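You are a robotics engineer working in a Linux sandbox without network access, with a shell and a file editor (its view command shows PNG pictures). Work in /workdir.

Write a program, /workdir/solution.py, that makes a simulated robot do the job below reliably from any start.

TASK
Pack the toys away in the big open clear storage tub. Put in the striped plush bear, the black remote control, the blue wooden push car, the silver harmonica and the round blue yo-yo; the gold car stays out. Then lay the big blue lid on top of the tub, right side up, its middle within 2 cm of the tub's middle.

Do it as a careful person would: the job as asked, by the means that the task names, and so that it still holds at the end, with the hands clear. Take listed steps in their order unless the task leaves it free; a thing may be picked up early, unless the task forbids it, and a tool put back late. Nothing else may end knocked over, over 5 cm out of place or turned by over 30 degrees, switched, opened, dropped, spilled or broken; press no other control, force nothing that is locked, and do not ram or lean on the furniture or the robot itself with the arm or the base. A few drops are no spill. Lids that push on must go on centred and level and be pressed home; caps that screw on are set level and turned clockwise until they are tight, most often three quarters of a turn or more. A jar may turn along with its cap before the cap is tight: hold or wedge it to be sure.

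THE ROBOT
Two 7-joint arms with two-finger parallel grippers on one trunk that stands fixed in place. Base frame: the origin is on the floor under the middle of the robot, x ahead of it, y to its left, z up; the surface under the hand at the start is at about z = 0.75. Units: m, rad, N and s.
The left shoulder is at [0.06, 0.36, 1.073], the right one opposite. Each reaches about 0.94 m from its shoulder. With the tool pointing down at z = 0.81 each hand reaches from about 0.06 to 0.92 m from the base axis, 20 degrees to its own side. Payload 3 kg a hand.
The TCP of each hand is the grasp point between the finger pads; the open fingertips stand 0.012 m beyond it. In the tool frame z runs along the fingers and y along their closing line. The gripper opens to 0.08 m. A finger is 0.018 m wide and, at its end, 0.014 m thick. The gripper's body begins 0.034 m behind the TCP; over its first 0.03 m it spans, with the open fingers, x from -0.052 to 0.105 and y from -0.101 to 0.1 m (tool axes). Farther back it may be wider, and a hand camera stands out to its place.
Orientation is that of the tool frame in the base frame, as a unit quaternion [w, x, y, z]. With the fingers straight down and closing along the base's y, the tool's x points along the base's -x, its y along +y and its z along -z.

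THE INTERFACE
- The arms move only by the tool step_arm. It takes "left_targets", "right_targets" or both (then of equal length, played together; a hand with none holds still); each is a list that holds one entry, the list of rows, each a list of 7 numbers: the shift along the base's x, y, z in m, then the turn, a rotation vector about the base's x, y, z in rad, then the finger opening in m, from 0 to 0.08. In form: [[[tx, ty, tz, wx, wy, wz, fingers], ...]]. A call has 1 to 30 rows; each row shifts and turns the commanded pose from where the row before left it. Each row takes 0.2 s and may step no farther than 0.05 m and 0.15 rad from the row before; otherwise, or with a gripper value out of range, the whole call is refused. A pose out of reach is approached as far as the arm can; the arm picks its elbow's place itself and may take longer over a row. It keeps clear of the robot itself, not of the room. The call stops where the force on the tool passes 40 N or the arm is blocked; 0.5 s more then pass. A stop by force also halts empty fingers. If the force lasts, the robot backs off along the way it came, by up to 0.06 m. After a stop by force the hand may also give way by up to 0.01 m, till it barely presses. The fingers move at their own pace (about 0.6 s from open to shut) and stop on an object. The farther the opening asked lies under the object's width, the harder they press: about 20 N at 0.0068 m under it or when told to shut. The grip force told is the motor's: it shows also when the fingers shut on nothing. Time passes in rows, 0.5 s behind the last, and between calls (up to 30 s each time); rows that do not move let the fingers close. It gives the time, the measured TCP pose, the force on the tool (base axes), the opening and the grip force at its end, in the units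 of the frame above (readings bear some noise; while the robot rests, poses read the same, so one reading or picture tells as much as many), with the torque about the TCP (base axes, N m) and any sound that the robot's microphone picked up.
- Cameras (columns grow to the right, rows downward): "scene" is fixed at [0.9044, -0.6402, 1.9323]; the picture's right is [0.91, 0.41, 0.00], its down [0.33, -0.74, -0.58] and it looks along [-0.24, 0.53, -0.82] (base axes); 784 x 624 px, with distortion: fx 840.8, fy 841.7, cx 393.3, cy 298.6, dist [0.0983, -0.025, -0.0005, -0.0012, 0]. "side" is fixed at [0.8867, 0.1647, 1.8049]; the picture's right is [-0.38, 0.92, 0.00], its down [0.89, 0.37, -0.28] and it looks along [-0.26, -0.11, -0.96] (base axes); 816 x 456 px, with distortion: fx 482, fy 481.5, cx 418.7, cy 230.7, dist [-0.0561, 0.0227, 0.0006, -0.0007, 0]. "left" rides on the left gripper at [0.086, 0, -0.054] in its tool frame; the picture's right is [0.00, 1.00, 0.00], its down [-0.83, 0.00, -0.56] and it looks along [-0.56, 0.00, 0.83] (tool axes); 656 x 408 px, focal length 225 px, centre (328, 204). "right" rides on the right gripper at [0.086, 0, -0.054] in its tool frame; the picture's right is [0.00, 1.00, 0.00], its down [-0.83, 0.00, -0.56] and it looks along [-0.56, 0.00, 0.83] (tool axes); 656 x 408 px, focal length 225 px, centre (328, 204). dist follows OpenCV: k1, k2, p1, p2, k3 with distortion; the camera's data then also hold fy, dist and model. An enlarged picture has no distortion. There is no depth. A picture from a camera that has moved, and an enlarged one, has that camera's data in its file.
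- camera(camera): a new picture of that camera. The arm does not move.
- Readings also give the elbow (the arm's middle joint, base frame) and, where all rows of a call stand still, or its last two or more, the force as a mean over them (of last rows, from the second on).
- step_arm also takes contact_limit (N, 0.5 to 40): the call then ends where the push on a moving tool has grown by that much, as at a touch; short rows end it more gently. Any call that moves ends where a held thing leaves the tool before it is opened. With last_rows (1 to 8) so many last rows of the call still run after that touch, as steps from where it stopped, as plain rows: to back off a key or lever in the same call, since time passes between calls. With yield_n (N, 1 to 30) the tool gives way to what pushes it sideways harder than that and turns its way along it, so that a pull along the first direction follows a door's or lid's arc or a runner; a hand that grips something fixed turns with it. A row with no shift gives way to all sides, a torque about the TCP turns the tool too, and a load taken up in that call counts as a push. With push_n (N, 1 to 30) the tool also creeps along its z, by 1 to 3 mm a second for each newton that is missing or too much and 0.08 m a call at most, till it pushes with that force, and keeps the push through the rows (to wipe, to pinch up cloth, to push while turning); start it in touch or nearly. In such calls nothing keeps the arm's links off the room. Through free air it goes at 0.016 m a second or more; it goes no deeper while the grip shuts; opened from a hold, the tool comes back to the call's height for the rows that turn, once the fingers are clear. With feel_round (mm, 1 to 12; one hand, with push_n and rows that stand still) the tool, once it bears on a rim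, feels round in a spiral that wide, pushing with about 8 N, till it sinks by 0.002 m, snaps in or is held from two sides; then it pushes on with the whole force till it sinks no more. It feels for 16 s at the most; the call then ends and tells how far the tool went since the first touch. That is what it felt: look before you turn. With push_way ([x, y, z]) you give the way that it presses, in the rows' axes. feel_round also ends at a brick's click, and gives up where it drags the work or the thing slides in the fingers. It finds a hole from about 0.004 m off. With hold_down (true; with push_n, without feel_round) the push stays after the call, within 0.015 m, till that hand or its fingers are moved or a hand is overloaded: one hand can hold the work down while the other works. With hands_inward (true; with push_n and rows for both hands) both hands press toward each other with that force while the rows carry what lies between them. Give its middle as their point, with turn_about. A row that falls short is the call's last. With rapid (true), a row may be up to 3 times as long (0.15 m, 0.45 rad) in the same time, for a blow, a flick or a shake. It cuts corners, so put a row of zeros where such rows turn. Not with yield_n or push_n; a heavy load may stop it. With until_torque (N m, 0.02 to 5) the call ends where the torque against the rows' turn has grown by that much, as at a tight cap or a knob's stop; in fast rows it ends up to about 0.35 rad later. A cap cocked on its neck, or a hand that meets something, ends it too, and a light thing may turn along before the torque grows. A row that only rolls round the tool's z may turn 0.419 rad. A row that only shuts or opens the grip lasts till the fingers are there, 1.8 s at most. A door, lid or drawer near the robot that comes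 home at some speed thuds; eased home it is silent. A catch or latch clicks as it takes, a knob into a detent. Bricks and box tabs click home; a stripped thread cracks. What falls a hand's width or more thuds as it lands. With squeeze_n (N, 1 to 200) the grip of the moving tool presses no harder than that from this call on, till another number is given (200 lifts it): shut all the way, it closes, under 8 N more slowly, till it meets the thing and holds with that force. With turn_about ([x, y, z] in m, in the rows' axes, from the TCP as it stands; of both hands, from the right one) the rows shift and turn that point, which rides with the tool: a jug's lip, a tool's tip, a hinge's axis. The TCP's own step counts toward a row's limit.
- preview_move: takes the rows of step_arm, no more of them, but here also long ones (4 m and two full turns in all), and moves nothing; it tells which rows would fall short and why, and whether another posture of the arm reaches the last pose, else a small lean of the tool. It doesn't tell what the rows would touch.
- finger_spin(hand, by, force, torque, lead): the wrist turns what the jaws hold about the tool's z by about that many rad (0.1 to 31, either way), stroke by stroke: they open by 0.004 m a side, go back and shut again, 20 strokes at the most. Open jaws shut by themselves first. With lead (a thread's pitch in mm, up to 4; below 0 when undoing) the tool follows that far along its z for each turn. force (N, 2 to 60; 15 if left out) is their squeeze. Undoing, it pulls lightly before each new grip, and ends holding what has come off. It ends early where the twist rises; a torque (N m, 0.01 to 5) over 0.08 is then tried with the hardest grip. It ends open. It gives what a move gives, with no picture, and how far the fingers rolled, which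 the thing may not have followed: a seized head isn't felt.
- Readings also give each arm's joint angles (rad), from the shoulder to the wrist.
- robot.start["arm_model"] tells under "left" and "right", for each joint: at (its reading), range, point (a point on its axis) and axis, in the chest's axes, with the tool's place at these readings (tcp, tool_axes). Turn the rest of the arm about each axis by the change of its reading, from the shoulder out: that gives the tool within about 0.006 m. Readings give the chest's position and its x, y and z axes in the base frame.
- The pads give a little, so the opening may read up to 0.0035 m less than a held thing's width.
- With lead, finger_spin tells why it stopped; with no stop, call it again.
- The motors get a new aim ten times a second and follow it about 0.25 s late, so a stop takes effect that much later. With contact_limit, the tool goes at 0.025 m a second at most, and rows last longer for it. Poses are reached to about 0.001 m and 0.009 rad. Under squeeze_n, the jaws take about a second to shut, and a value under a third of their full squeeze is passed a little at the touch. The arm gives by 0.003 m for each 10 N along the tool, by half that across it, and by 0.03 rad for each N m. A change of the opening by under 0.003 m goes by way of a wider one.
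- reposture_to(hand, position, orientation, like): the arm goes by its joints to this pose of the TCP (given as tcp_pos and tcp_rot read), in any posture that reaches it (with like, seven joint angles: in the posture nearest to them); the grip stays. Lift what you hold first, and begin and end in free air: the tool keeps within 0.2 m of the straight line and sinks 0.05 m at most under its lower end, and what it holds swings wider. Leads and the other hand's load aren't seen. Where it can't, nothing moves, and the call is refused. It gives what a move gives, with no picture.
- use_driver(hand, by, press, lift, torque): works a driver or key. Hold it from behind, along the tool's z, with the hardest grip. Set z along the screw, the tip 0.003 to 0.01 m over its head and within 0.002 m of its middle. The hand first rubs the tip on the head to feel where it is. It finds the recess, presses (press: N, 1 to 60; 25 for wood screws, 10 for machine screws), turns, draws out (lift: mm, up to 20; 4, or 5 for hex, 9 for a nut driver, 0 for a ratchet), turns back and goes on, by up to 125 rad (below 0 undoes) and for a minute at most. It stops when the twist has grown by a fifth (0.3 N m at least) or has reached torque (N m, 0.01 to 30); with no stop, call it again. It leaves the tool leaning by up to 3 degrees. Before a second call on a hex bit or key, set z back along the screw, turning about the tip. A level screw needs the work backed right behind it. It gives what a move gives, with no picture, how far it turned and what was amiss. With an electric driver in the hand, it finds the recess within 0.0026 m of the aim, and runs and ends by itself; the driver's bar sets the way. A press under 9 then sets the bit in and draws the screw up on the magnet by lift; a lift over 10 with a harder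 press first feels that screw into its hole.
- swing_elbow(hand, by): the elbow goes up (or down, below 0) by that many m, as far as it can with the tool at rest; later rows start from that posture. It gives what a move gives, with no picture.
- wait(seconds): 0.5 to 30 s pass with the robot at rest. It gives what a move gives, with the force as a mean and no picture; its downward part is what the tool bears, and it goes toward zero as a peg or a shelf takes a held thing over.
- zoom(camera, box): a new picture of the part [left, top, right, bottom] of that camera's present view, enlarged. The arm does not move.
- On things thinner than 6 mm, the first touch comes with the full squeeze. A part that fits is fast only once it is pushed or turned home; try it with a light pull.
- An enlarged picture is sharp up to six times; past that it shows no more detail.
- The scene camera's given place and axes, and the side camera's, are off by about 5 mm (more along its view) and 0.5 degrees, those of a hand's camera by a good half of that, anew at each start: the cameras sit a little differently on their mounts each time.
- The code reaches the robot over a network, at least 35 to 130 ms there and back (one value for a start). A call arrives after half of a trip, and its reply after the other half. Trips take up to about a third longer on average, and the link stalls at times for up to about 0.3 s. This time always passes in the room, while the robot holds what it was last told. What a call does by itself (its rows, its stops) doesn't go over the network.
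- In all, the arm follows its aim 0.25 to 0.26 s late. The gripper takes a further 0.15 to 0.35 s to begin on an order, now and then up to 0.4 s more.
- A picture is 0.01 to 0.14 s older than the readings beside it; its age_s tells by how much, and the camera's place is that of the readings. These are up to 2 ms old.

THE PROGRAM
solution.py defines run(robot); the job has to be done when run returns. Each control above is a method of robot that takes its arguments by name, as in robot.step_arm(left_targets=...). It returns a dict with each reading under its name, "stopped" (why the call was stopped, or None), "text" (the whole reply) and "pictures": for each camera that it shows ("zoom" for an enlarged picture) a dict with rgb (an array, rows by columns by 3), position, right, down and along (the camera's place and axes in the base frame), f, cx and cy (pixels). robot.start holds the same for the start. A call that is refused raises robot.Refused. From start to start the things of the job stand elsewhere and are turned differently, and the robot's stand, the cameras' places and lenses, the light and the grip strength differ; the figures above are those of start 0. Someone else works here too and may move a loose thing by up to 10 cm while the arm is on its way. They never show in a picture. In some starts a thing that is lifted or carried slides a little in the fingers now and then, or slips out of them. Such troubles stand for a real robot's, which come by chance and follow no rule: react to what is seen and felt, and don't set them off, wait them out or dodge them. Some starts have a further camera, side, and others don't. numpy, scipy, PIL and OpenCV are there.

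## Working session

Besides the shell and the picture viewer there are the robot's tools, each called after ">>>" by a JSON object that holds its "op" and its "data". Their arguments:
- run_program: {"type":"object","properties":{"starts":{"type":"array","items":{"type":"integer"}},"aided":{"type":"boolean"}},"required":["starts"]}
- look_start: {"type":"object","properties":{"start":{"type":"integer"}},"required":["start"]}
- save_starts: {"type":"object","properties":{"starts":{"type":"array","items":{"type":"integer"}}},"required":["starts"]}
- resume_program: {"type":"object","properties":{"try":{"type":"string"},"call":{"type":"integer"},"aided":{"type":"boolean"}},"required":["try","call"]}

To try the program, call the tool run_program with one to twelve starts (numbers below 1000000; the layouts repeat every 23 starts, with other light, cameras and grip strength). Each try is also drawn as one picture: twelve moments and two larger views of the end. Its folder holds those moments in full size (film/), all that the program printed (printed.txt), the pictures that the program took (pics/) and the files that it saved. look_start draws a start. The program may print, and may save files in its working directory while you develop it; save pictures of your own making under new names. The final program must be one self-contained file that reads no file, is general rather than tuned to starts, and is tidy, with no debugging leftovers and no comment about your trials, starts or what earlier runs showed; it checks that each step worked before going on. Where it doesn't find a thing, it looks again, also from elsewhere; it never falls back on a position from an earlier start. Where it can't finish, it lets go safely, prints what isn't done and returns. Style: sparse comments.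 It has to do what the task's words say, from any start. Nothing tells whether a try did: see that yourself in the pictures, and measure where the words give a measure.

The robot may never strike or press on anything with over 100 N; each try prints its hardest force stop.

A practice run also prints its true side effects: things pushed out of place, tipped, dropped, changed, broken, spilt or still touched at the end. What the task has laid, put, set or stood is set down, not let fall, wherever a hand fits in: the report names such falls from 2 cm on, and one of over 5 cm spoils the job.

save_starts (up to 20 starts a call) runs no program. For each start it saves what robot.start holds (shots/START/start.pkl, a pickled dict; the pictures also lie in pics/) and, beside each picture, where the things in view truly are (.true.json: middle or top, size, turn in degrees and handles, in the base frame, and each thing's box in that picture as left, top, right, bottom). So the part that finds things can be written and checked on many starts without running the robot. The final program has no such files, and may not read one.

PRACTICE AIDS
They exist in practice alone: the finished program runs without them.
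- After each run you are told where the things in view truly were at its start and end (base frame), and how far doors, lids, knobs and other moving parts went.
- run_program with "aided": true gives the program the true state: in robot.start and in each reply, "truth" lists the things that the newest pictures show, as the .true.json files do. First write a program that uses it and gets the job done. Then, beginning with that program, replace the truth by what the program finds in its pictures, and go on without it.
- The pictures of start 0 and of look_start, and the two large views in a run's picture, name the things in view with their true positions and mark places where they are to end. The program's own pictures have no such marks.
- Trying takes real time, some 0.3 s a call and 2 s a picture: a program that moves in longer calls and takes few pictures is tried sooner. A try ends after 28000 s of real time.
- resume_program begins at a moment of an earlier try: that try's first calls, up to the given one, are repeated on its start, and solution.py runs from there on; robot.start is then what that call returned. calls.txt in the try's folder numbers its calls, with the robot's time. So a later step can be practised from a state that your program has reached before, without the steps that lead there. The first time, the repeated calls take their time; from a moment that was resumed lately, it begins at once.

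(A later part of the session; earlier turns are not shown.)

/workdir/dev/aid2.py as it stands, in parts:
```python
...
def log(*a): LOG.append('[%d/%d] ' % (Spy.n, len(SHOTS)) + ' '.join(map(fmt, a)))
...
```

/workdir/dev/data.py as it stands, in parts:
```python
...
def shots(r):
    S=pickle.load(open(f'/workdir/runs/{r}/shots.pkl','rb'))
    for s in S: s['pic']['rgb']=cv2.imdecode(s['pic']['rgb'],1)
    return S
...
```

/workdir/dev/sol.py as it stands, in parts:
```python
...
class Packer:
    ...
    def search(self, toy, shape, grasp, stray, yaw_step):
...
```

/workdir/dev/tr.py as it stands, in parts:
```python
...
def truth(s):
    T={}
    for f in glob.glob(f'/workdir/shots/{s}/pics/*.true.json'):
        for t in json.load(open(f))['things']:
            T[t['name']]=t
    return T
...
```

```bash
cd /workdir; cat dev/tr.py; python - <<'P'
import sys; sys.path.insert(0,'dev')
from tr import *
for s in range(23):
    T=truth(s)
    T={t['name']:t for t in (T.values() if isinstance(T,dict) else T)}
    l=T['blue tub lid']; tub=[t for n,t in T.items() if 'tub' in n and 'lid' not in n][0]
    print(s, 'lid', l['centre'][:2], l['yaw'], 'tub', tub['centre'][:2], tub['yaw'])
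P
```

```text
import json,glob,pickle
def truth(s):
    T={}
    for f in glob.glob(f'/workdir/shots/{s}/pics/*.true.json'):
        for t in json.load(open(f))['things']:
            T[t['name']]=t
    return T
def start(s): return pickle.load(open(f'/workdir/shots/{s}/start.pkl','rb'))
0 lid [0.42, -0.098] -90.0 tub [0.562, 0.225] 159.0
1 lid [0.378, -0.19] -90.0 tub [0.524, 0.132] -168.0
2 lid [0.37, -0.208] -90.0 tub [0.49, 0.112] -90.0
3 lid [0.42, -0.184] -90.0 tub [0.567, 0.218] -142.0
4 lid [0.404, -0.19] -90.0 tub [0.473, 0.134] 76.0
5 lid [0.414, -0.19] -90.0 tub [0.513, 0.163] -4.0
6 lid [0.337, -0.14] -90.0 tub [0.47, 0.224] -83.0
7 lid [0.401, -0.14] -90.0 tub [0.57, 0.151] 86.0
8 lid [0.37, -0.094] -90.0 tub [0.49, 0.226] -90.0
9 lid [0.333, -0.19] -90.0 tub [0.453, 0.13] -90.0
10 lid [0.383, -0.14] -90.0 tub [0.525, 0.224] 124.0
11 lid [0.37, -0.275] -90.0 tub [0.486, 0.017] 16.0
12 lid [0.42, -0.037] -90.0 tub [0.565, 0.298] -88.0
13 lid [0.39, -0.14] -90.0 tub [0.56, 0.133] -86.0
14 lid [0.37, -0.175] -90.0 tub [0.49, 0.182] 24.0
15 lid [0.408, -0.09] -90.0 tub [0.528, 0.23] -90.0
16 lid [0.37, -0.23] -90.0 tub [0.556, 0.192] 172.0
17 lid [0.37, -0.242] -90.0 tub [0.49, 0.078] -90.0
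18 lid [0.401, -0.19] -90.0 tub [0.471, 0.121] 60.0
19 lid [0.334, -0.19] -90.0 tub [0.454, 0.13] -90.0
20 lid [0.37, -0.167] -90.0 tub [0.487, 0.186] 109.0
21 lid [0.37, -0.228] -90.0 tub [0.543, 0.144] 106.0
22 lid [0.317, -0.29] -90.0 tub [0.482, 0.014] -86.0
```

```bash
cd /workdir; cat src/d_see.py
```

```text
# ---------------------------------------------------------------- cameras

LENS = np.array([0.086, 0.0, -0.054])
LENS_TILT = 34.2 * DEG

# Name, weight, mean and spread of log(R/G), log(B/G) and log brightness against the lit table.
SHADES = (("wood", 6, (0.32, -1.15, -0.3), (0.045, 0.2, 0.45)),
          ("wood", 2, (0.28, -0.75, -0.3), (0.04, 0.15, 0.4)),
          ("sheen", 0.5, (0.22, -0.46, -0.1), (0.035, 0.08, 0.35)),
          ("grey", 1.5, (-0.07, 0.03, 0.3), (0.05, 0.055, 0.35)),
          ("azure", 1, (-0.98, 0.44, -0.25), (0.24, 0.055, 0.4)),
          ("azure", 0.6, (-1.25, 0.57, -1.0), (0.3, 0.06, 0.45)),
          ("blue", 1, (-0.4, 0.49, -0.5), (0.12, 0.09, 0.45)),
          ("tan", 1, (0.11, -0.25, 0.1), (0.04, 0.06, 0.42)),
          ("black", 1, (-0.08, 0.08, -1.4), (0.1, 0.11, 0.42)),
          ("dull", 0.5, (0.15, -0.18, -1.0), (0.09, 0.12, 0.45)),
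          ("brown", 1, (0.32, -0.26, -0.55), (0.06, 0.07, 0.42)),
          ("orange", 0.3, (0.88, -0.35, -0.6), (0.16, 0.15, 0.6)),
          ("olive", 1, (0.0, -0.47, 0.1), (0.04, 0.1, 0.55)))

# How well each shade speaks for the colour of a part.
PAINTS = {"wood": {"wood": 1, "sheen": 1},
          "azure": {"azure": 1, "blue": 0.8},
          "blue": {"blue": 1, "azure": 0.2, "black": 0.3},
          "tan": {"tan": 1, "dull": 0.7, "sheen": 0.4, "brown": 0.4},
          "black": {"black": 1, "dull": 0.5, "grey": 0.42, "orange": 0.3},
          "black flank": {"black": 1, "dull": 0.85, "brown": 0.8, "orange": 0.5, "sheen": 0.45, "wood": 0.3},
          "orange": {"orange": 1, "brown": 0.4, "dull": 0.3, "black": 0.3, "wood": 0.3},
          "steel": {"grey": 1, "dull": 0.85, "tan": 0.6, "brown": 0.65, "black": 0.55, "sheen": 0.2},
          "steel flank": {"grey": 0.9, "dull": 0.9, "tan": 0.6, "brown": 0.85, "black": 0.7, "sheen": 0.45, "wood": 0.3},
          "fur": {"brown": 1, "tan": 0.9, "dull": 0.7, "grey": 0.2, "sheen": 0.2},
          "white": {"grey": 1, "tan": 0.5, "olive": 0.3, "dull": 0.3},
          "wool": {"olive": 1, "orange": 0.7, "dull": 0.5, "tan": 0.3}}


def looking_from(x, y, height, heading, slant):
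    """The tool pose that puts its camera at this place, slanted from the vertical toward the heading."""
    attitude = turn(z=heading) @ turn(y=LENS_TILT - slant) @ DOWN
    return shift(x, y, TABLE + height) @ attitude @ shift(*-LENS)


def blur(image, sigma):
    return cv2.GaussianBlur(image.astype(np.float32), (0, 0), sigma)


def fill_hull(canvas, pixels, value):
    hull = cv2.convexHull(np.rint(np.clip(pixels, -4000, 4000) * 16).astype(np.int32))
    cv2.fillConvexPoly(canvas, hull, value, cv2.LINE_8, 4)


class View:
    """A picture from a hand's camera; mount is how that camera sits off its given place."""

    def __init__(self, side, picture, opening, mount):
        self.side, self.rgb, self.opening, self.f = side, picture["rgb"], opening, picture["f"]
        self.centre = np.array([picture["cx"], picture["cy"]]) - 0.5
        self.given = shift(*picture["position"])
        self.given[:3, :3] = np.column_stack([picture[axis] for axis in ("right", "down", "along")])
        self.remount(mount)

    def remount(self, mount):
        self.pose = self.given @ mount
        self.inverse, self.grounds = np.linalg.inv(self.pose), {}
        tool = self.given @ np.linalg.inv(shift(*LENS) @ turn(y=-LENS_TILT) @ turn(z=np.pi / 2))
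        self.clear = np.ones(self.rgb.shape[:2], np.float32)
        self.clear[368:] = 0
        for s in (-1, 1):
            slices = [box_skin((0, s * (self.opening + inner + outer) / 2, z), (0.011, (outer - inner) / 2 + 0.001, 0), 1)
                      for z, inner, outer in FINGER + ((-0.04, 0.008, 0.028),)]
            for pair in zip(slices, slices[1:]):
                fill_hull(self.clear, self.project(apply(tool, np.vstack(pair))), 0)

    def depth(self, points):
        return np.maximum(points @ self.inverse[2, :3] + self.inverse[2, 3], 0.005)

    def project(self, points, inverse=None):
        local = apply(self.inverse if inverse is None else inverse, points)
        return self.f * local[..., :2] / np.maximum(local[..., 2:], 0.005) + self.centre

    def ground(self, height):
        """Where each pixel's ray comes down to this height over the table."""
        if height not in self.grounds:
            columns, rows = np.meshgrid(*((np.arange(n) - c) / self.f for n, c in zip(self.clear.shape[::-1], self.centre)))
            rays = np.dstack([columns, rows, np.ones_like(rows)]) @ self.pose[:3, :3].T
            reach = (self.pose[2, 3] - TABLE - height) / np.maximum(-rays[..., 2:], 0.05)
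            self.grounds[height] = (self.pose[:2, 3] + reach * rays[..., :2]).astype(np.float32)
        return self.grounds[height]

    @cached_property
    def paleness(self):
        return np.log(blur(self.rgb.min(2), 0.6) + 25)

    @cached_property
    def paints(self):
        """For each colour, how likely each pixel is to show it."""
        red, green, blue = cv2.split(np.log(blur(self.rgb, 0.8) + 4))
        table = (blue - green < -0.7) & (np.abs(red - green - 0.37) < 0.25)
        warmth, light = 0.0, 4.3
        if table.mean() > 0.03:
            warmth, light = float(np.median((red - green)[table])) - 0.32, float(np.percentile(green[table], 85))
        features = red - green - warmth, blue - green + 0.7 * warmth, green - (light + 4.3) / 2
        odds = {"other": 1.0}
        for name, weight, means, spreads in SHADES:
            off = sum(np.square((feature - mean) / spread) for feature, mean, spread in zip(features, means, spreads))
            odds[name] = odds.get(name, 0) + weight / float(np.prod(spreads)) / np.square(np.square(np.square(1 + off / 13)))
        total = sum(odds.values())
        return {colour: sum(share * odds[name] for name, share in shades.items()) / total
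                for colour, shades in PAINTS.items()}


def sample(image, pixels):
    return cv2.remap(image, np.clip(pixels, -9, 9999).astype(np.float32), None, cv2.INTER_LINEAR)


@dataclass
class Surround:
    """What may hide a thing or be taken for it."""
    things: tuple = ()
    clutter: Relief = None

    def mask(self, view, target=None):
        """The pixels free of the fingers, the tub, the clutter and the things nearer than the target point."""
        clear = view.clear.copy()
        eye = view.pose[:3, 3]
        for thing in self.things:
            points = apply(thing.pose, thing.shape.hull)
            points = points[view.depth(points) > 0.01]
            nearer = target is None or np.linalg.norm(thing.middle - eye) < np.linalg.norm(target - eye)
            if len(points) > 2 and (nearer or thing.shape in (TUB, LID_SHAPE)):
                fill_hull(clear, view.project(points), 0)
        for height in (0.001, 0.025) if self.clutter else ():
            clear[self.clutter.at(view.ground(height)) > height] = 0
        return clear


# ---------------------------------------------------------------- finding the tub

STEP = 0.004
PLAN = np.stack(np.meshgrid(np.arange(0.14, 1.1, STEP), np.arange(-0.8, 0.8, STEP), indexing="ij"), -1)
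TUB_RINGS = np.array([squircle(half, z, 72) for half, z in ((0.1202, 0.1075), (0.0951, 0.0013), (0.0636, 0.0023))])


def from_above(view, height):
    """For each cell of the plan, at this height, its pixel in the view."""
    return view.project(np.dstack([PLAN, np.full(PLAN.shape[:2], TABLE + height)]))


def steepness(view):
    eye = view.pose[:3, 3]
    return 1 / (1 + np.square(PLAN - eye[:2]).sum(2) / (eye[2] - TABLE) ** 2).astype(np.float32)


def stamp(outlines, yaw, reach, filled):
    """Outlines drawn at the plan's scale, as a filter kernel."""
    half = int(reach / STEP) + 1
    kernel = np.zeros((2 * half + 1,) * 2, np.uint8)
    for outline in outlines:
        cells = apply(turn(z=yaw), outline)[:, 1::-1] / STEP + half
        if filled:
            fill_hull(kernel, cells, 255)
        else:
            cv2.polylines(kernel, [np.rint(cells * 16).astype(np.int32)], True, 255, 1, cv2.LINE_AA, 4)
    return kernel.astype(np.float32) / 255


def spread(image, kernel):
    return cv2.filter2D(image, -1, kernel, borderType=cv2.BORDER_CONSTANT)


def peaks(votes, yaws, count, apart):
    """The poses on the table with the most votes, not too near each other."""
    best, which = votes.max(0), votes.argmax(0)
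    for _ in range(count):
        i, j = np.unravel_index(best.argmax(), best.shape)
        if best[i, j] > 0:
            yield on_table(*PLAN[i, j], yaws[which[i, j]])
        cv2.circle(best, (int(j), int(i)), int(apart / STEP), 0, -1)


def guess_tub(views):
    """Places where pale lines match the tub's rim and the rings on its floor."""
    yaws = np.arange(0, 90, 9) * DEG
    votes = 0
    for ring in TUB_RINGS:
        total = seen = 0
        for view in views:
            pixels = from_above(view, ring[0, 2])
            lines = np.minimum(cv2.morphologyEx(sample(view.paleness, pixels), cv2.MORPH_TOPHAT, disc(2)) / 0.15, 1)
            clear = cv2.erode(sample(view.clear, pixels), disc(4))
            total += (lines - blur(lines, 3)) * clear
            seen += clear
        layer = blur(total / (seen + 0.5), 0.6)
        votes += np.array([spread(layer, stamp([ring], yaw, 0.15, False)) for yaw in yaws])
    return peaks(votes, yaws, 3, 0.02)


def ring_marks(view, clear, tub, reach):
    """Points of the tub's rings, where a pale line was found near each, and the lines' normals.

    Last comes, for each visible point, whether a line was found and whether it is on the rim.
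    """
    pixels = view.project(apply(tub, TUB_RINGS))
    normals = (np.roll(pixels, 1, 1) - np.roll(pixels, -1, 1)).reshape(-1, 2)[:, ::-1] * (1, -1)
    normals /= np.linalg.norm(normals, axis=1, keepdims=True) + 1e-9
    points, pixels = TUB_RINGS.reshape(-1, 3), pixels.reshape(-1, 2)
    across = np.arange(-0.02, 0.0201, 0.0005)
    stride = normals * (view.f / view.depth(apply(tub, points)))[:, None]
    lines = pixels[:, None] + across[:, None] * stride[:, None]
    ridge = -gaussian_filter1d(sample(view.paleness, lines).astype(float), 4, order=2, truncate=6) * 16
    best = np.where(np.abs(across) <= reach, ridge * (1 - 0.5 * (across / reach) ** 2), -1).argmax(1)
    before, peak, after = (ridge[np.arange(len(best)), best + k] for k in (-1, 0, 1))
    visible = sample(clear, lines)[:, np.abs(across) < reach + 0.005].min(1) > 0.99
    found = visible & (peak > 0.02) & (np.abs(across[best]) < reach - 0.0006) & (2 * peak > before + after)
    offset = across[best] + 0.0005 * np.clip((after - before) / (2 * (2 * peak - before - after) + 1e-9), -2, 2)
    return points[found], (pixels + offset[:, None] * stride)[found], normals[found], np.c_[found, points[:, 2] > 0.1][visible]


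def fit_tub(views, tub, hiders=(), calibrate=False):
    """Refine the tub's pose, and with calibrate the cameras' mounts; also gives the share of lines found."""
    masks = [Surround(hiders).mask(view) for view in views]
    slack = np.array([0.01, 0.01, 0.1] + ([0.003] * 3 + [0.3 * DEG] * 3) * len(SIDES) * calibrate)
    state = np.zeros(len(slack))

    def poses(state):
        change = state * slack
        mounts = {side: shift(*off[:3]) @ turn(*off[3:]) for side, off in zip(SIDES, change[3:].reshape(-1, 6))}
        return shift(*change[:2]) @ tub @ turn(z=change[2]), mounts

    def errors(state):
        pose, mounts = poses(state)
        misses = [0.3 * state] * 4
        for view, (points, pixels, normals, _) in zip(views, marks):
            inverse = np.linalg.inv(view.given @ mounts[view.side]) if calibrate else None
            misses.append(((view.project(apply(pose, points), inverse) - pixels) * normals).sum(1))
        return np.concatenate(misses)

    for reach in (0.01, 0.007, 0.004, 0.003):
        marks = [ring_marks(view, mask, poses(state)[0], reach) for view, mask in zip(views, masks)]
        state = least_squares(errors, state, loss="cauchy", f_scale=200 * reach).x
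        for view in views if calibrate else ():
            view.remount(poses(state)[1][view.side])
    found, rim = np.vstack([mark[3] for mark in marks]).T
    return *poses(state), max(found[rim].sum() / (rim.sum() + 4), found.sum() / (len(found) + 8))


# ---------------------------------------------------------------- finding toys and lid

def back_to_front(shape, eye):
    main = shape.parts[0]

    def nearness(part):
        if part is main or part.colour in GLOSSY.values():
            return (0 if part is main else -2), 0
        gaps = np.r_[part.low - main.high, main.low - part.high]
        facing = np.r_[eye - main.high, main.low - eye][gaps.argmax()]
        return np.sign(facing), -np.linalg.norm((part.low + part.high) / 2 - eye)

    return sorted(shape.parts, key=nearness)


class Patch:
    """The part of a view round a thing, on which its shape is drawn and compared."""

    def __init__(self, view, thing, surround):
        self.view = view
        pixels = view.project(apply(thing.pose, thing.shape.hull))
        size = np.array(view.clear.shape[::-1])
        low, high = np.clip(pixels.min(0), 0, size), np.clip(pixels.max(0), 0, size)
        margin = min(70, 4 + 0.03 * view.f / view.depth(thing.middle))
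        self.corner, end = (np.clip(edge, 0, size).astype(int) for edge in (low - margin, high + margin))
        self.box = np.s_[self.corner[1]:end[1], self.corner[0]:end[0]]
        detail = 400 if thing.shape is LID_SHAPE else 140
        self.size = np.ceil((end - self.corner) * min(1, detail / np.sqrt(np.prod(end - self.corner)))).astype(int)
        self.scale = self.size / (end - self.corner)
        mask = surround.mask(view, thing.middle)
        rim = np.vstack([apply(shift(*step) @ thing.pose, thing.shape.hull) for step in product((-0.006, 0.006), repeat=2)])
        self.whole = sample(mask, view.project(rim)[None]).mean()
        self.clear = self.cut(mask)
        self.colours = sorted({part.colour for part in thing.shape.parts})
        self.maps = [self.cut(view.paints[colour]) for colour in self.colours]
        # The small orange key tells the remote's ends apart, so it counts more.
        self.evidence = [(6 * share - 2.4 if colour == "orange" else 2 * share - 1) * self.clear
                         for colour, share in zip(self.colours, self.maps)]
        self.area = self.clear[self.draw(thing.shape.parts, thing.pose) > 0].sum() * (view.depth(thing.middle) > 0.03)

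    def cut(self, image):
        return cv2.resize(image[self.box], self.size.tolist(), interpolation=cv2.INTER_AREA)

    def draw(self, parts, pose):
        canvas = np.zeros(self.clear.shape, np.uint8)
        inverse = self.view.inverse @ pose
        for part in parts:
            pixels = (self.view.project(part.hull, inverse) - self.corner + 0.5) * self.scale - 0.5
            pixels -= 0.45 * np.sign(pixels - pixels.mean(0))
            fill_hull(canvas, pixels, 1 + self.colours.index(part.colour))
        return canvas

    def order(self, thing):
        return back_to_front(thing.shape, apply(np.linalg.inv(thing.pose), self.view.pose[:3, 3]))

    def support(self, parts, pose):
        canvas = self.draw(parts, pose)
        return sum(float(evidence[canvas == k].sum()) for k, evidence in enumerate(self.evidence, 1))

    def tally(self, thing):
        """Matching and visible pixels within the thing's outline, then the same for a band round it."""
        canvas = self.draw(self.order(thing), thing.pose)
        width = max(2, 0.1 * np.sqrt(np.count_nonzero(canvas)))
        band = (cv2.dilate(canvas, disc(width + 1)) > 0) & (cv2.dilate(canvas, disc(1)) == 0)
        inside = sum((share * self.clear)[canvas == k].sum() for k, share in enumerate(self.maps, 1))
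        shown = np.bincount(canvas.ravel(), minlength=len(self.maps) + 1)[1:] + 1
        outside = np.average(self.maps, 0, shown) * self.clear
        return np.array([inside, self.clear[canvas > 0].sum(), outside[band].sum(), self.clear[band].sum()])


def climb(score, free, steps):
    state = np.zeros(len(free))
    best = score(state)
    for step in steps:
        for _ in range(8):
            start = state
            for move in np.eye(len(free))[free] * step:
                for trial in (state + move, state - move):
                    if (value := score(trial)) > best:
                        state, best = trial, value
                        break
            if state is start:
                break
            if (value := score(2 * state - start)) > best:
                state, best = 2 * state - start, value
    return state, best


STEPS = (0.006, 0.003, 0.0015, 0.0007)
FLAT = (0.1, 0.1, 0, 0, 0, 0.1)
LOOSE = (0.03, 0.03, 0.02, 0.012, 0.012, 0.03)


class Matcher:
    """Fits shapes to the views round one place."""

    def __init__(self, views, thing, surround=Surround()):
        patches = sorted((Patch(view, thing, surround) for view in views), key=lambda patch: -patch.area * patch.whole)
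        self.patches = [patch for patch in patches[:3] if patch.area > 60]
        self.area = sum(patch.area for patch in self.patches) + 100
        self.whole = max((patch.whole for patch in self.patches if patch.area > self.area / 6), default=0)

    def fit(self, thing, slack, frame=None, steps=STEPS):
        """Slack is how freely it shifts along and turns about the frame's axes; turns count 0.05 m to the radian."""
        frame = shift(*thing.middle) @ turn(z=yaw_of(thing.pose)) if frame is None else frame
        local, slack = np.linalg.inv(frame) @ thing.pose, np.array(slack)
        lever = 0.15 if thing.shape is LID_SHAPE else 0.05
        orders = [patch.order(thing) for patch in self.patches]

        def pose_at(state):
            return frame @ shift(*state[:3]) @ turn(*state[3:] / lever) @ local

        def score(state):
            pose = pose_at(state)
            support = sum(patch.support(parts, pose) for patch, parts in zip(self.patches, orders))
            return support / self.area - 0.02 * np.sum(np.square(state / (slack + 1e-9)))

        state, best = climb(score, slack > 0, steps)
        return Sighting(thing.shape, pose_at(state), best)

    def fit_any(self, item, thing):
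        """The best fit over all ways in which the thing may lie level there."""
        level = shift(*thing.middle[:2], thing.bottom) @ turn(z=yaw_of(thing.pose))
        fits = []
        for shape in item.shapes:
            for angle in range(0, shape.period or 1, 60 if thing.shape.round else 180):
                fit = self.fit(Sighting(shape, level @ turn(z=angle * DEG)), FLAT, steps=STEPS[:3])
                fits.append((fit.score + 0.03 * np.isclose(shape.height, item.shapes[0].height), fit))
        return self.fit(max(fits, key=lambda fit: fit[0])[1], FLAT, steps=STEPS[2:])

    def scored(self, thing):
        """The score is near 1 where the thing's colours fill its outline and end there."""
        inside, area, outside, band = sum((patch.tally(thing) for patch in self.patches), np.array([0, 30, 0, 30]))
        return replace(thing, score=inside / area - outside / band)


def guess_thing(views, shape, surround, allowed, rest):
    """Places where the colours, seen from above, match the shape's outline."""
    height = rest + 0.6 * shape.height
    colours = {part.colour for part in shape.parts} - {*KEYS, *GLOSSY.values()}
    layers, seen = dict.fromkeys(colours, 0), 0.05
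    for view in views:
        pixels = from_above(view, height)
        weight = sample(surround.mask(view, view.pose[:3, 3]), pixels) * steepness(view)
        seen = seen + weight
        for colour in colours:
            layers[colour] = layers[colour] + sample(view.paints[colour], pixels) * weight
    reach = np.linalg.norm(shape.hull[:, :2], axis=1).max() + 0.02
    yaws = np.arange(0, shape.period or 1, 15) * DEG
    votes = []
    for yaw in yaws:
        whole = stamp([shape.hull], yaw, reach, True)
        ring = cv2.dilate(whole, disc(4)) - cv2.dilate(whole, disc(2))
        kernels = {colour: stamp([part.hull for part in shape.parts if part.colour == colour], yaw, reach, True)
                   for colour in colours}
        votes.append(sum(spread(layers[colour] / seen, kernel / kernel.sum() - ring / ring.sum()) * np.sqrt(kernel.sum())
                         for colour, kernel in kernels.items()))
    return [Sighting(shape, shift(z=rest) @ pose) for pose in peaks(np.array(votes) * allowed, yaws, 4, 0.03)]


def find_thing(views, item, surround, allowed, rests):
    """The best match for a thing that lies about level at one of these heights."""
    found = []
    for shape, rest in product(item.shapes, rests):
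        for guess in guess_thing(views, shape, surround, allowed, rest):
            matcher = Matcher(views, guess, surround)
            fit = matcher.scored(matcher.fit(guess, FLAT, steps=STEPS[:3]))
            found.append((fit.score * min(1, matcher.whole + 0.15) + 0.1 * (shape is item.shapes[0]), fit))
    if not found:
        return None
    best = max(found, key=lambda fit: fit[0])[1]
    matcher = Matcher(views, best, surround)
    best = matcher.fit_any(item, best)
    loose = best
    for _ in range(3):
        loose = matcher.fit(loose, LOOSE)
    if loose.score > best.score + 0.06 and loose.middle[2] > TABLE + rests[0] + loose.shape.middle[2] + 0.005:
        best = loose
    return replace(best, score=matcher.scored(best).score * min(1, matcher.whole + 0.25))


def lid_outline(view, clear):
    """The directions in a picture in which the lid's edge is in plain view, and how far out it lies in each."""
    blob = cv2.morphologyEx((view.paints["azure"] * clear > 0.5).astype(np.uint8), cv2.MORPH_OPEN, disc(2))
    contours = cv2.findContours(blob, cv2.RETR_EXTERNAL, cv2.CHAIN_APPROX_SIMPLE)[0]
    edge = max(contours, key=cv2.contourArea, default=np.zeros((1, 1, 2), int))[:, 0]
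    ways = squircle(1, 0, 120, 2)[:, :2]
    tips = edge[(edge @ ways.T).argmax(0)]
    plain = cv2.erode(clear, disc(4), borderValue=0)[tips[:, 1], tips[:, 0]] > 0.5
    return ways[plain], (tips * ways).sum(1)[plain]


def fit_lid(views, lid, hiders):
    """The lid's pose at any tilt, from its outline in several views."""
    views = [patch.view for patch in Matcher(views, lid).patches]
    outlines = [lid_outline(view, Surround(hiders).mask(view)) for view in views]

    def pose_at(state):
        return shift(*lid.pose[:3, 3] + 0.1 * state[:3]) @ turn(*state[3:5]) @ turn(z=state[5])

    def errors(state):
        points = apply(pose_at(state), LID_SHAPE.skin)
        return np.hstack([state[:5]] + [(view.project(points) @ ways.T).max(0) - reach
                                        for view, (ways, reach) in zip(views, outlines)])

    starts = [(0, 0, 0, *tilt, yaw) for tilt in product((-0.3, 0.3), repeat=2) for yaw in (0, np.pi / 4)]
    fits = [least_squares(errors, start, loss="soft_l1", max_nfev=40) for start in starts]
    lid = Sighting(LID_SHAPE, pose_at(least_squares(errors, min(fits, key=lambda fit: fit.cost).x, loss="cauchy").x))
    return Matcher(views, lid).scored(lid)


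def fit_held_lid(view, tool, held):
    """The lid hangs from the fingers, so it can only pivot about them and slip a little."""
    lid = Sighting(LID_SHAPE, tool @ held)
    for _ in range(2):
        matcher = Matcher([view], lid)
        lid = matcher.fit(lid, (0.01, 0.001, 0.003, 0.1, 0.03, 0.02), tool @ shift(z=0.008))
    return matcher.scored(lid)


def novelty(view, earlier, move):
    """Where a view differs from an earlier one from about the same place, with the scene moved so since."""
    ground = np.dstack([view.ground(0.03), np.full(view.clear.shape, TABLE + 0.03)])
    now, then = (np.log(blur(each.rgb, 1) + 15) for each in (view, earlier))
    then = sample(then, earlier.project(apply(np.linalg.inv(move), ground)))
    then += np.median(now - then)
    change = np.maximum(now - cv2.dilate(then, disc(1)), cv2.erode(then, disc(1)) - now).max(2)
    return cv2.morphologyEx(np.clip(change / 0.12, 0, 1), cv2.MORPH_CLOSE, disc(3))


def map_clutter(views, things=None):
    """The wall and what lies before the table; given the known things, also all else that covers it."""
    seen = bare = np.zeros(PLAN.shape[:2], bool)
    votes = np.zeros((2, *seen.shape))
    for view in views:
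        mask = Surround(things or ()).mask(view)
        for vote, height in zip(votes, (0.025, 0)):
            pixels = from_above(view, height)
            clear, wood = cv2.erode(sample(mask, pixels), disc(2)) > 0.99, sample(view.paints["wood"], pixels)
            vote += clear * (0.6 - wood) * steepness(view) ** 2
        seen, bare = seen | clear, bare | clear & (wood > 0.88)
    # Glossy flanks mirror the wood, so the steeper views can outvote a slanting one.
    bare &= votes.min(0) <= 0
    z = np.zeros(seen.shape)
    if things:
        _, labels, sizes, _ = cv2.connectedComponentsWithStats((seen & ~bare).astype(np.uint8), connectivity=4)
        covered = (labels > 0) & (sizes[labels, cv2.CC_STAT_AREA] > 40)
        covered = cv2.dilate(cv2.morphologyEx(covered.astype(np.uint8), cv2.MORPH_CLOSE, disc(3)), disc(1))
        # The broader a thing is, the higher it is taken to be.
        z = covered * np.minimum(0.07, 0.02 + 1.5 * STEP * cv2.distanceTransform(covered, cv2.DIST_L2, 3))
    table = PLAN[(cv2.morphologyEx(bare.astype(np.uint8), cv2.MORPH_OPEN, disc(3)) > 0) & (np.abs(PLAN[..., 1]) < 0.5), 0]
    z[PLAN[..., 0] < table.min(initial=0.3)] = 0.002
    z[PLAN[..., 0] > table.max(initial=0.9)] = 0.4
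    to_plan = np.c_[np.eye(2) * CELL, (CORNER - PLAN[0, 0])[::-1]] / STEP
    flags = cv2.INTER_NEAREST | cv2.WARP_INVERSE_MAP
    return Relief(cv2.warpAffine(z.astype(np.float32), to_plan, GRID.shape[1::-1], flags=flags, borderMode=cv2.BORDER_REPLICATE))
```

```bash
cd /workdir; python - <<'P'
import glob,re
for f in sorted(glob.glob('runs/01[1-9]*/log.txt')+glob.glob('runs/020*/log.txt')):
    L=[re.sub(' +',' ',l.strip()) for l in open(f)]
    take=''
    for l in L:
        if 'TAKE' in l: take=l[:60]
        m=re.search(r'moved \[(.*)\]',l)
        if m and ('tub' in l):
            d=[abs(float(x)) for x in m[1].split()]
            if max(d)>.025: print(f[5:-8],l[:90],'|',take)
        if 'lid' in take and 'left the tool' in l and 'STOP' in l: print(f[5:-8],l[:150])
P
cat dev/aid2.py; cat dev/truthpose.py
```

```text
013_start75 [173/50] STOP stopped in row 8 (left hand): the held thing left the tool; the commanded pose is now the measured one
018_start106 [132/41] STOP stopped in row 5 (left hand): the held thing left the tool; the commanded pose is now the measured one
018_start106 [157/47] STOP stopped in row 5 (left hand): the held thing left the tool; the commanded pose is now the measured one
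018_start109 [237/93] t 483 clear storage tub moved [-0.109 0.012 0. ] tilt 0 | [229/91] TAKE harmonica left cost 5.997 grip (0.034 0.000 2)
018_start116 [227/63] STOP stopped in row 10 (right hand): the held thing left the tool; the commanded pose is now the measured one
020_start109 [206/55] STOP stopped in row 4 (left hand): the held thing left the tool; the commanded pose is now the measured one
020_start122 [251/79] STOP stopped in row 10 (left hand): the held thing left the tool; the commanded pose is now the measured one
020_start131 [197/53] STOP stopped in row 6 (left hand): the held thing left the tool; the commanded pose is now the measured one
020_start154 [260/72] STOP stopped in row 7 (left hand): the held thing left the tool; the commanded pose is now the measured one


import pickle, time, traceback
np.set_printoptions(precision=3, suppress=True, linewidth=200)
NAMES[LID] = 'blue tub lid'
def fmt(x):
    if isinstance(x, (float, np.floating)): return '%.3f' % x
    if isinstance(x, tuple): return '(' + ' '.join(map(fmt, x)) + ')'
    return str(x)
LOG = []
def log(*a): LOG.append('[%d/%d] ' % (Spy.n, len(SHOTS)) + ' '.join(map(fmt, a)))
TRUTH, SHOTS = {}, []
WATCH = [*NAMES.values(), 'clear storage tub', 'gold toy car']
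class Spy:
    n = 0
    def __init__(s, r): s.r = r; s.start = r.start; s.Refused = r.Refused; s.note(r.start)
    def note(s, o):
        for t in o.get('truth') or ():
            old = TRUTH.get(t['name'])
            if old and t['name'] in WATCH and 'left_width' in o:
                d = np.subtract(t['centre'], old['centre'])
                if np.linalg.norm(d) > 0.004 and (o['left_gripper_force'] < 3 and o['right_gripper_force'] < 3 or t['name'] in WATCH[-2:]): log('   t %.0f %s moved' % (o['clock'], t['name']), d, 'tilt', t.get('tilt'))
            TRUTH[t['name']] = t
        if o.get('stopped') and 'as much as was asked' not in o['stopped']: log('   STOP', o['stopped'][:160])
        return o
    def __getattr__(s, k):
        def f(**a):
            Spy.n += 1
            try: o = s.note(getattr(s.r, k)(**a))
            except s.Refused as e: log('   REFUSED', k, str(e)[:200]); raise
            if k == 'reposture_to': log('   reposture', a['hand'], np.array(a['like']), np.array(o[a['hand'] + '_joint angles']))
            return o
        return f
def terr(item, th):
    t = TRUTH.get(NAMES[item])
    if not t: return ''
    h = {BEAR: 0.03, CAR: 0.0353}.get(item, th.shape.height / 2) if th.shape is item.shapes[0] else th.shape.height / 2
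    e = (apply(th.pose, [0, 0, h]) - t['centre']) * 1000
    dy = wrap(yaw_of(th.pose) - yaw_of(true_pose(t)), th.shape.period * DEG or 1e-6) / DEG
    return '%s%s e%s y%.0f t%.0f/%s s%.2f' % (item.name.split()[-1][:4], item.shapes.index(th.shape) or '', e.round().astype(int), dy, th.tilt / DEG, t.get('tilt'), th.score)
def tuberr(w):
    t = TRUTH.get('clear storage tub')
    return t and 'tub e%s y%.0f' % (((w.tub[:2, 3] - t['centre'][:2]) * 1000).round().astype(int), wrap(yaw_of(w.tub) / DEG - t['yaw'], 90))
def hook(cls, name, after=None, before=None):
    f = getattr(cls, name) if cls else globals()[name]
    def g(*a, **k):
        before and before(*a, **k)
        r = f(*a, **k)
        after and after(r, *a, **k)
        return r
    setattr(cls, name, g) if cls else globals().__setitem__(name, g)
def shot(v, w, side):
    tag = '/'.join(f.name for f in traceback.extract_stack()[-7:-2] if f.name != 'g')
    p = dict(rgb=cv2.imencode('.png', v.rgb)[1], f=v.f, cx=v.centre[0] + .5, cy=v.centre[1] + .5, position=v.given[:3, 3], right=v.given[:3, 0], down=v.given[:3, 1], along=v.given[:3, 2])
    SHOTS.append(dict(tag=tag, side=side, pic=p, truth=dict(TRUTH), mounts=w.mounts, tub=w.tub, things={i.name: (i.shapes.index(t.shape), t.pose) for i, t in w.things.items()}, lost={i.name: p for i, p in w.lost.items()}, last={k: x for k, x in w.arms.reading.items() if k not in ('pictures', 'truth', 'text')}))
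hook(World, 'shoot', shot)
hook(World, 'survey', lambda r, w: log('survey', tuberr(w), *[terr(i, t) for i, t in w.things.items()]))
hook(World, 'inspect', lambda r, w: log('inspect', tuberr(w), *[terr(i, t) for i, t in w.things.items() if w.in_tub(t.middle)]))
hook(World, 'find', lambda r, w, i, v: len(v) < 4 and log('find', terr(i, w.things[i]) if r else 'FAILED'))
hook(World, 'recheck', lambda r, w, i, s: log('  recheck', terr(i, r), 'drift', drift(w.things[i], r)))
hook(World, 'track_tub', lambda r, w, v, h=(): (h or not r) and log('  track', r, tuberr(w)))
hook(Job, 'take', lambda r, j, i, g: log('  width', j.arms.width(g.side)), lambda j, i, g: log('TAKE', i.name, g.side, 'cost', g.cost, 'grip', (g.grip.x, g.grip.angle, g.grip.risk), 'lean', (lean_and_yaw(g.side, g.tool)[0][:2] / DEG).round()))
hook(Job, 'draw', None, lambda j, t, g, m, l: log('  DRAW', m, l))
hook(Job, 'stow', None, lambda j, t, sh, g, s: log('  stow fall', s.fall, 'cost', s.cost))
hook(Arms, 'feel', lambda r, *a: r > 0.003 and log('  feel left', r))
hook(Halt, '__init__', lambda r, h, m: log('HALT', m[:100]))
hook(None, 'fit_held_lid', lambda r, *a: log('  held', terr(LID, r)))
_run = run
def run(robot):
    t = time.process_time()
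    try: _run(Spy(robot))
    finally:
        pickle.dump(SHOTS, open('shots.pkl', 'wb')); log('cpu', time.process_time() - t)
        open('log.txt', 'w').write('\n'.join(LOG) + '\n')


NAMES = {BEAR: 'striped plush bear', REMOTE: 'black remote control', CAR: 'blue wooden push car', HARMONICA: 'harmonica', YOYO: 'yo-yo'}
def true_pose(t):
    c = np.array(t['centre'])
    if 'corners' in t:
        C = np.array(t['corners']); ant = C[np.argmax(np.linalg.norm(C - c, axis=1))] - c
        yaw = np.arctan2(ant[1], ant[0]) - np.arctan2(np.sqrt(max(0, 0.039**2 - (ant[2] + 0.001)**2)), 0.076) + np.pi
        return on_table(c[0], c[1], yaw, c[2] - 0.78)
    h = {'blue wooden push car': 0.0353}.get(t['name'], t['size'][2] / 2)
    return on_table(c[0], c[1], t['yaw'] * DEG, c[2] - h - TABLE)
```

```bash
cd /workdir; for r in 013_start75 018_start106 018_start116 020_start109 020_start122 020_start131 020_start154; do echo == $r; sed -n '/TAKE lid/,$p' runs/$r/log.txt | sed 's/  */ /g' | cut -c1-110 | grep -v "recheck\|held lid\|track" | head -12; python - runs/$r <<'P'
import sys,pickle
S=pickle.load(open(sys.argv[1]+'/shots.pkl','rb'))
print('max grip',max(max(s['last']['left_gripper_force'],s['last']['right_gripper_force']) for s in S))
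P
done
```

```text
== 013_start75
[166/48] TAKE lid left cost -0.035 grip (0.000 0.000 True) lean [ 0. -0.]
[172/50] width 0.014
[173/50] STOP stopped in row 8 (left hand): the held thing left the tool; the commanded pose is now the measur
[173/50] HALT stopped in row 8 (left hand): the held thing left the tool; the commanded pose is now the measur
[180/50] reposture right [-0.477 -0.092 0. 2.146 0. 1.086 -0.473] [-0.367 -0.093 -0.108 2.147 -0.012 1.086 -0.
[184/51] reposture right [ 0.569 -0.031 0. 2.254 0. 1.374 -0.147] [ 0.419 -0.031 0.138 2.255 -0.051 1.375 -0.1
[186/52] find lid e[-2 1 0] y0 t0/0 s0.88
[189/52] reposture left [-0.48 -0.092 0. 2.156 0. 1.078 -0.48 ] [-0.367 -0.093 -0.11 2.155 -0.009 1.079 -0.473
[193/53] reposture left [0.422 0.172 0. 1.99 0. 1.435 0.122] [0.387 0.171 0.042 1.991 0.038 1.433 0.093]
[195/54] inspect tub e[0 0] y0 bear e[-1 2 0] y-9 t0/None s0.52 cont e[2 0 4] y-1 t2/0 s0.56 car e[ 0 0 -2] y0
[195/54] TAKE lid left cost 0.016 grip (0.000 0.000 True) lean [ 0. -0.]
[201/56] width 0.015
max grip 38.4
== 018_start106
[125/39] TAKE lid left cost 0.262 grip (0.000 0.000 0.000) lean [ 0. -0.]
[131/41] width 0.015
[132/41] STOP stopped in row 5 (left hand): the held thing left the tool; the commanded pose is now the measur
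[132/41] HALT stopped in row 5 (left hand): the held thing left the tool; the commanded pose is now the measur
[139/41] reposture right [-0.482 -0.091 0. 2.16 0. 1.071 -0.485] [-0.337 -0.093 -0.141 2.162 -0.017 1.07 -0.46
[143/43] find lid e[0 0 0] y0 t0/0 s0.95
[145/43] reposture right [ 0.642 -0.02 0. 2.24 0. 1.377 0.14 ] [ 0.209 -0.024 0.442 2.241 0.065 1.379 0.086]
[150/45] inspect tub e[ 0 -1] y-0 bear e[ 1 -1 1] y4 t5/None s0.58 cont e[-1 0 4] y0 t2/0 s0.55 car e[ 0 -1 -1
[150/45] TAKE lid left cost 0.385 grip (0.000 0.000 0.000) lean [ 0. -0.]
[156/47] width 0.015
[157/47] STOP stopped in row 5 (left hand): the held thing left the tool; the commanded pose is now the measur
[157/47] HALT stopped in row 5 (left hand): the held thing left the tool; the commanded pose is now the measur
max grip 34.6
== 018_start116
[219/61] TAKE lid right cost -0.048 grip (0.000 0.000 0.000) lean [ 0. -0.]
[226/63] width 0.016
[227/63] STOP stopped in row 10 (right hand): the held thing left the tool; the commanded pose is now the meas
[227/63] HALT stopped in row 10 (right hand): the held thing left the tool; the commanded pose is now the meas
[235/65] find lid e[0 0 0] y-0 t0/0 s0.94
[238/65] reposture left [-0.483 -0.093 0. 2.153 0. 1.077 -0.483] [-0.344 -0.094 -0.134 2.154 -0.016 1.077 -0.4
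[242/67] inspect tub e[1 0] y-0 bear e[1 2 0] y0 t12/None s0.56 cont1 e[ 2 -1 5] y-0 t1/178 s0.54 car e[ 1 1 -
[242/67] TAKE lid left cost 0.098 grip (0.000 0.000 0.000) lean [ 0. -0.]
[248/69] width 0.016
[257/72] feel left 0.003
[265/75] inspect tub e[ 0 -2] y-0 bear e[ 0 -1 0] y1 t12/None s0.56 cont1 e[ 1 -1 5] y-0 t1/178 s0.54 car e[ 0
[266/75] cpu 42.477
max grip 33.6
== 020_start109
[199/53] TAKE lid left cost 0.097 grip (0.000 0.000 0.000) lean [ 0. -0.]
[205/55] width 0.015
[206/55] STOP stopped in row 4 (left hand): the held thing left the tool; the commanded pose is now the measur
[206/55] HALT stopped in row 4 (left hand): the held thing left the tool; the commanded pose is now the measur
[213/55] reposture right [-0.48 -0.091 0. 2.149 0. 1.086 -0.483] [-0.328 -0.093 -0.15 2.149 -0.017 1.086 -0.47
[217/57] find lid e[ 0 -1 0] y0 t0/0 s0.97
[220/57] reposture left [-0.476 -0.084 0. 2.143 0. 1.085 -0.478] [-0.417 -0.084 -0.059 2.143 -0.003 1.086 -0.4
[224/58] reposture left [0.668 0.418 0. 1.634 0. 1.544 0.102] [0.646 0.417 0.03 1.635 0.026 1.541 0.091]
[226/59] inspect tub e[-1 -1] y-0 bear e[-3 -1 3] y0 t11/None s0.55 cont e[ 0 -1 0] y-0 t2/0 s0.42 car e[-1 -1
[226/59] TAKE lid right cost 0.130 grip (0.000 0.000 0.000) lean [ 0. -0.]
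[233/61] width 0.016
[237/61] reposture left [-0.479 -0.091 0. 2.148 0. 1.088 -0.482] [-0.452 -0.093 -0.026 2.15 0. 1.087 -0.482]
max grip 41.4
== 020_start122
[244/77] TAKE lid left cost -0.130 grip (0.000 0.000 0.000) lean [ 0. -0.]
[250/79] width 0.016
[251/79] STOP stopped in row 10 (left hand): the held thing left the tool; the commanded pose is now the measu
[251/79] HALT stopped in row 10 (left hand): the held thing left the tool; the commanded pose is now the measu
[260/81] find lid e[1 0 0] y-0 t0/0 s0.96
[262/81] reposture right [0.671 0.074 0. 2.036 0. 1.484 0.125] [0.59 0.073 0.089 2.037 0.037 1.484 0.098]
[265/81] reposture left [-0.48 -0.086 0. 2.149 0. 1.08 -0.482] [-0.335 -0.087 -0.141 2.149 -0.014 1.08 -0.471]
[269/83] inspect tub e[0 0] y0 bear e[-2 -3 4] y7 t8/None s0.58 cont2 e[1 0 6] y0 t12/90 s0.54 car e[ 0 0 -2] 
[269/83] TAKE lid right cost -0.120 grip (0.000 0.000 0.000) lean [ 0. -0.]
[272/83] reposture right [-0.48 -0.084 0. 2.148 0. 1.081 -0.483] [-0.412 -0.086 -0.068 2.149 -0.007 1.08 -0.47
[278/85] width 0.016
[292/89] reposture right [0.603 0.273 0. 1.94 0. 0.795 0.75 ] [0.471 0.274 0.166 1.937 0.175 0.805 0.606]
max grip 31.2
== 020_start131
[190/51] TAKE lid left cost -0.059 grip (0.000 0.000 0.000) lean [ 0. -0.]
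[196/53] width 0.015
[197/53] STOP stopped in row 6 (left hand): the held thing left the tool; the commanded pose is now the measur
[197/53] HALT stopped in row 6 (left hand): the held thing left the tool; the commanded pose is now the measur
[204/53] reposture right [-0.481 -0.094 0. 2.155 0. 1.079 -0.487] [-0.452 -0.096 -0.028 2.157 -0.002 1.079 -0.
[208/55] find lid e[0 0 0] y0 t0/0 s0.96
[210/55] reposture right [ 0.509 -0.094 0. 2.327 0. 1.359 0.151] [ 0.424 -0.094 0.094 2.327 0.065 1.361 0.091]
[213/55] reposture left [-0.483 -0.09 0. 2.155 0. 1.076 -0.487] [-0.443 -0.091 -0.038 2.157 -0.003 1.077 -0.48
[217/56] reposture left [0.411 0.449 0. 1.589 0. 1.557 0.102] [0.396 0.447 0.023 1.593 0.031 1.552 0.087]
[219/57] inspect tub e[-1 -1] y0 bear e[3 0 8] y2 t4/None s0.57 cont e[ 1 -1 1] y0 t1/0 s0.52 car e[ 0 -1 0] y
[219/57] TAKE lid left cost 0.190 grip (0.000 0.000 0.000) lean [ 0. -0.]
[226/59] width 0.016
max grip 27.2
== 020_start154
[252/70] TAKE lid left cost -0.054 grip (0.000 0.000 0.000) lean [ 0. -0.]
[258/72] width 0.015
[260/72] STOP stopped in row 7 (left hand): the held thing left the tool; the commanded pose is now the measur
[260/72] HALT stopped in row 7 (left hand): the held thing left the tool; the commanded pose is now the measur
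[268/74] find lid e[ 3 24 -8] y18 t0/27 s0.76
[272/76] inspect tub e[0 0] y-0 bear e[-1 -1 -1] y0 t7/None s0.57 cont e[0 1 2] y-1 t1/0 s0.52 car e[ 0 1 -3] 
[272/76] TAKE lid right cost 0.248 grip (0.000 0.000 0.000) lean [ 0. -0.]
[275/76] reposture right [-0.476 -0.09 0. 2.152 0. 1.072 -0.483] [-0.447 -0.091 -0.028 2.152 -0.003 1.073 -0.4
[281/78] HALT the lid is not gripped
[287/78] reposture right [ 0.501 -0.008 0. 2.272 0. 0.876 0.228] [-0.028 -0.01 0.531 2.274 0.012 0.874 0.22 ]
[292/80] find lid e[-1 29 -8] y10 t0/27 s0.73
[296/82] inspect tub e[-1 0] y-0 bear e[-1 -1 -1] y1 t8/None s0.57 cont e[0 1 2] y-1 t1/0 s0.52 car e[ 0 1 -4]
max grip 43.2
```

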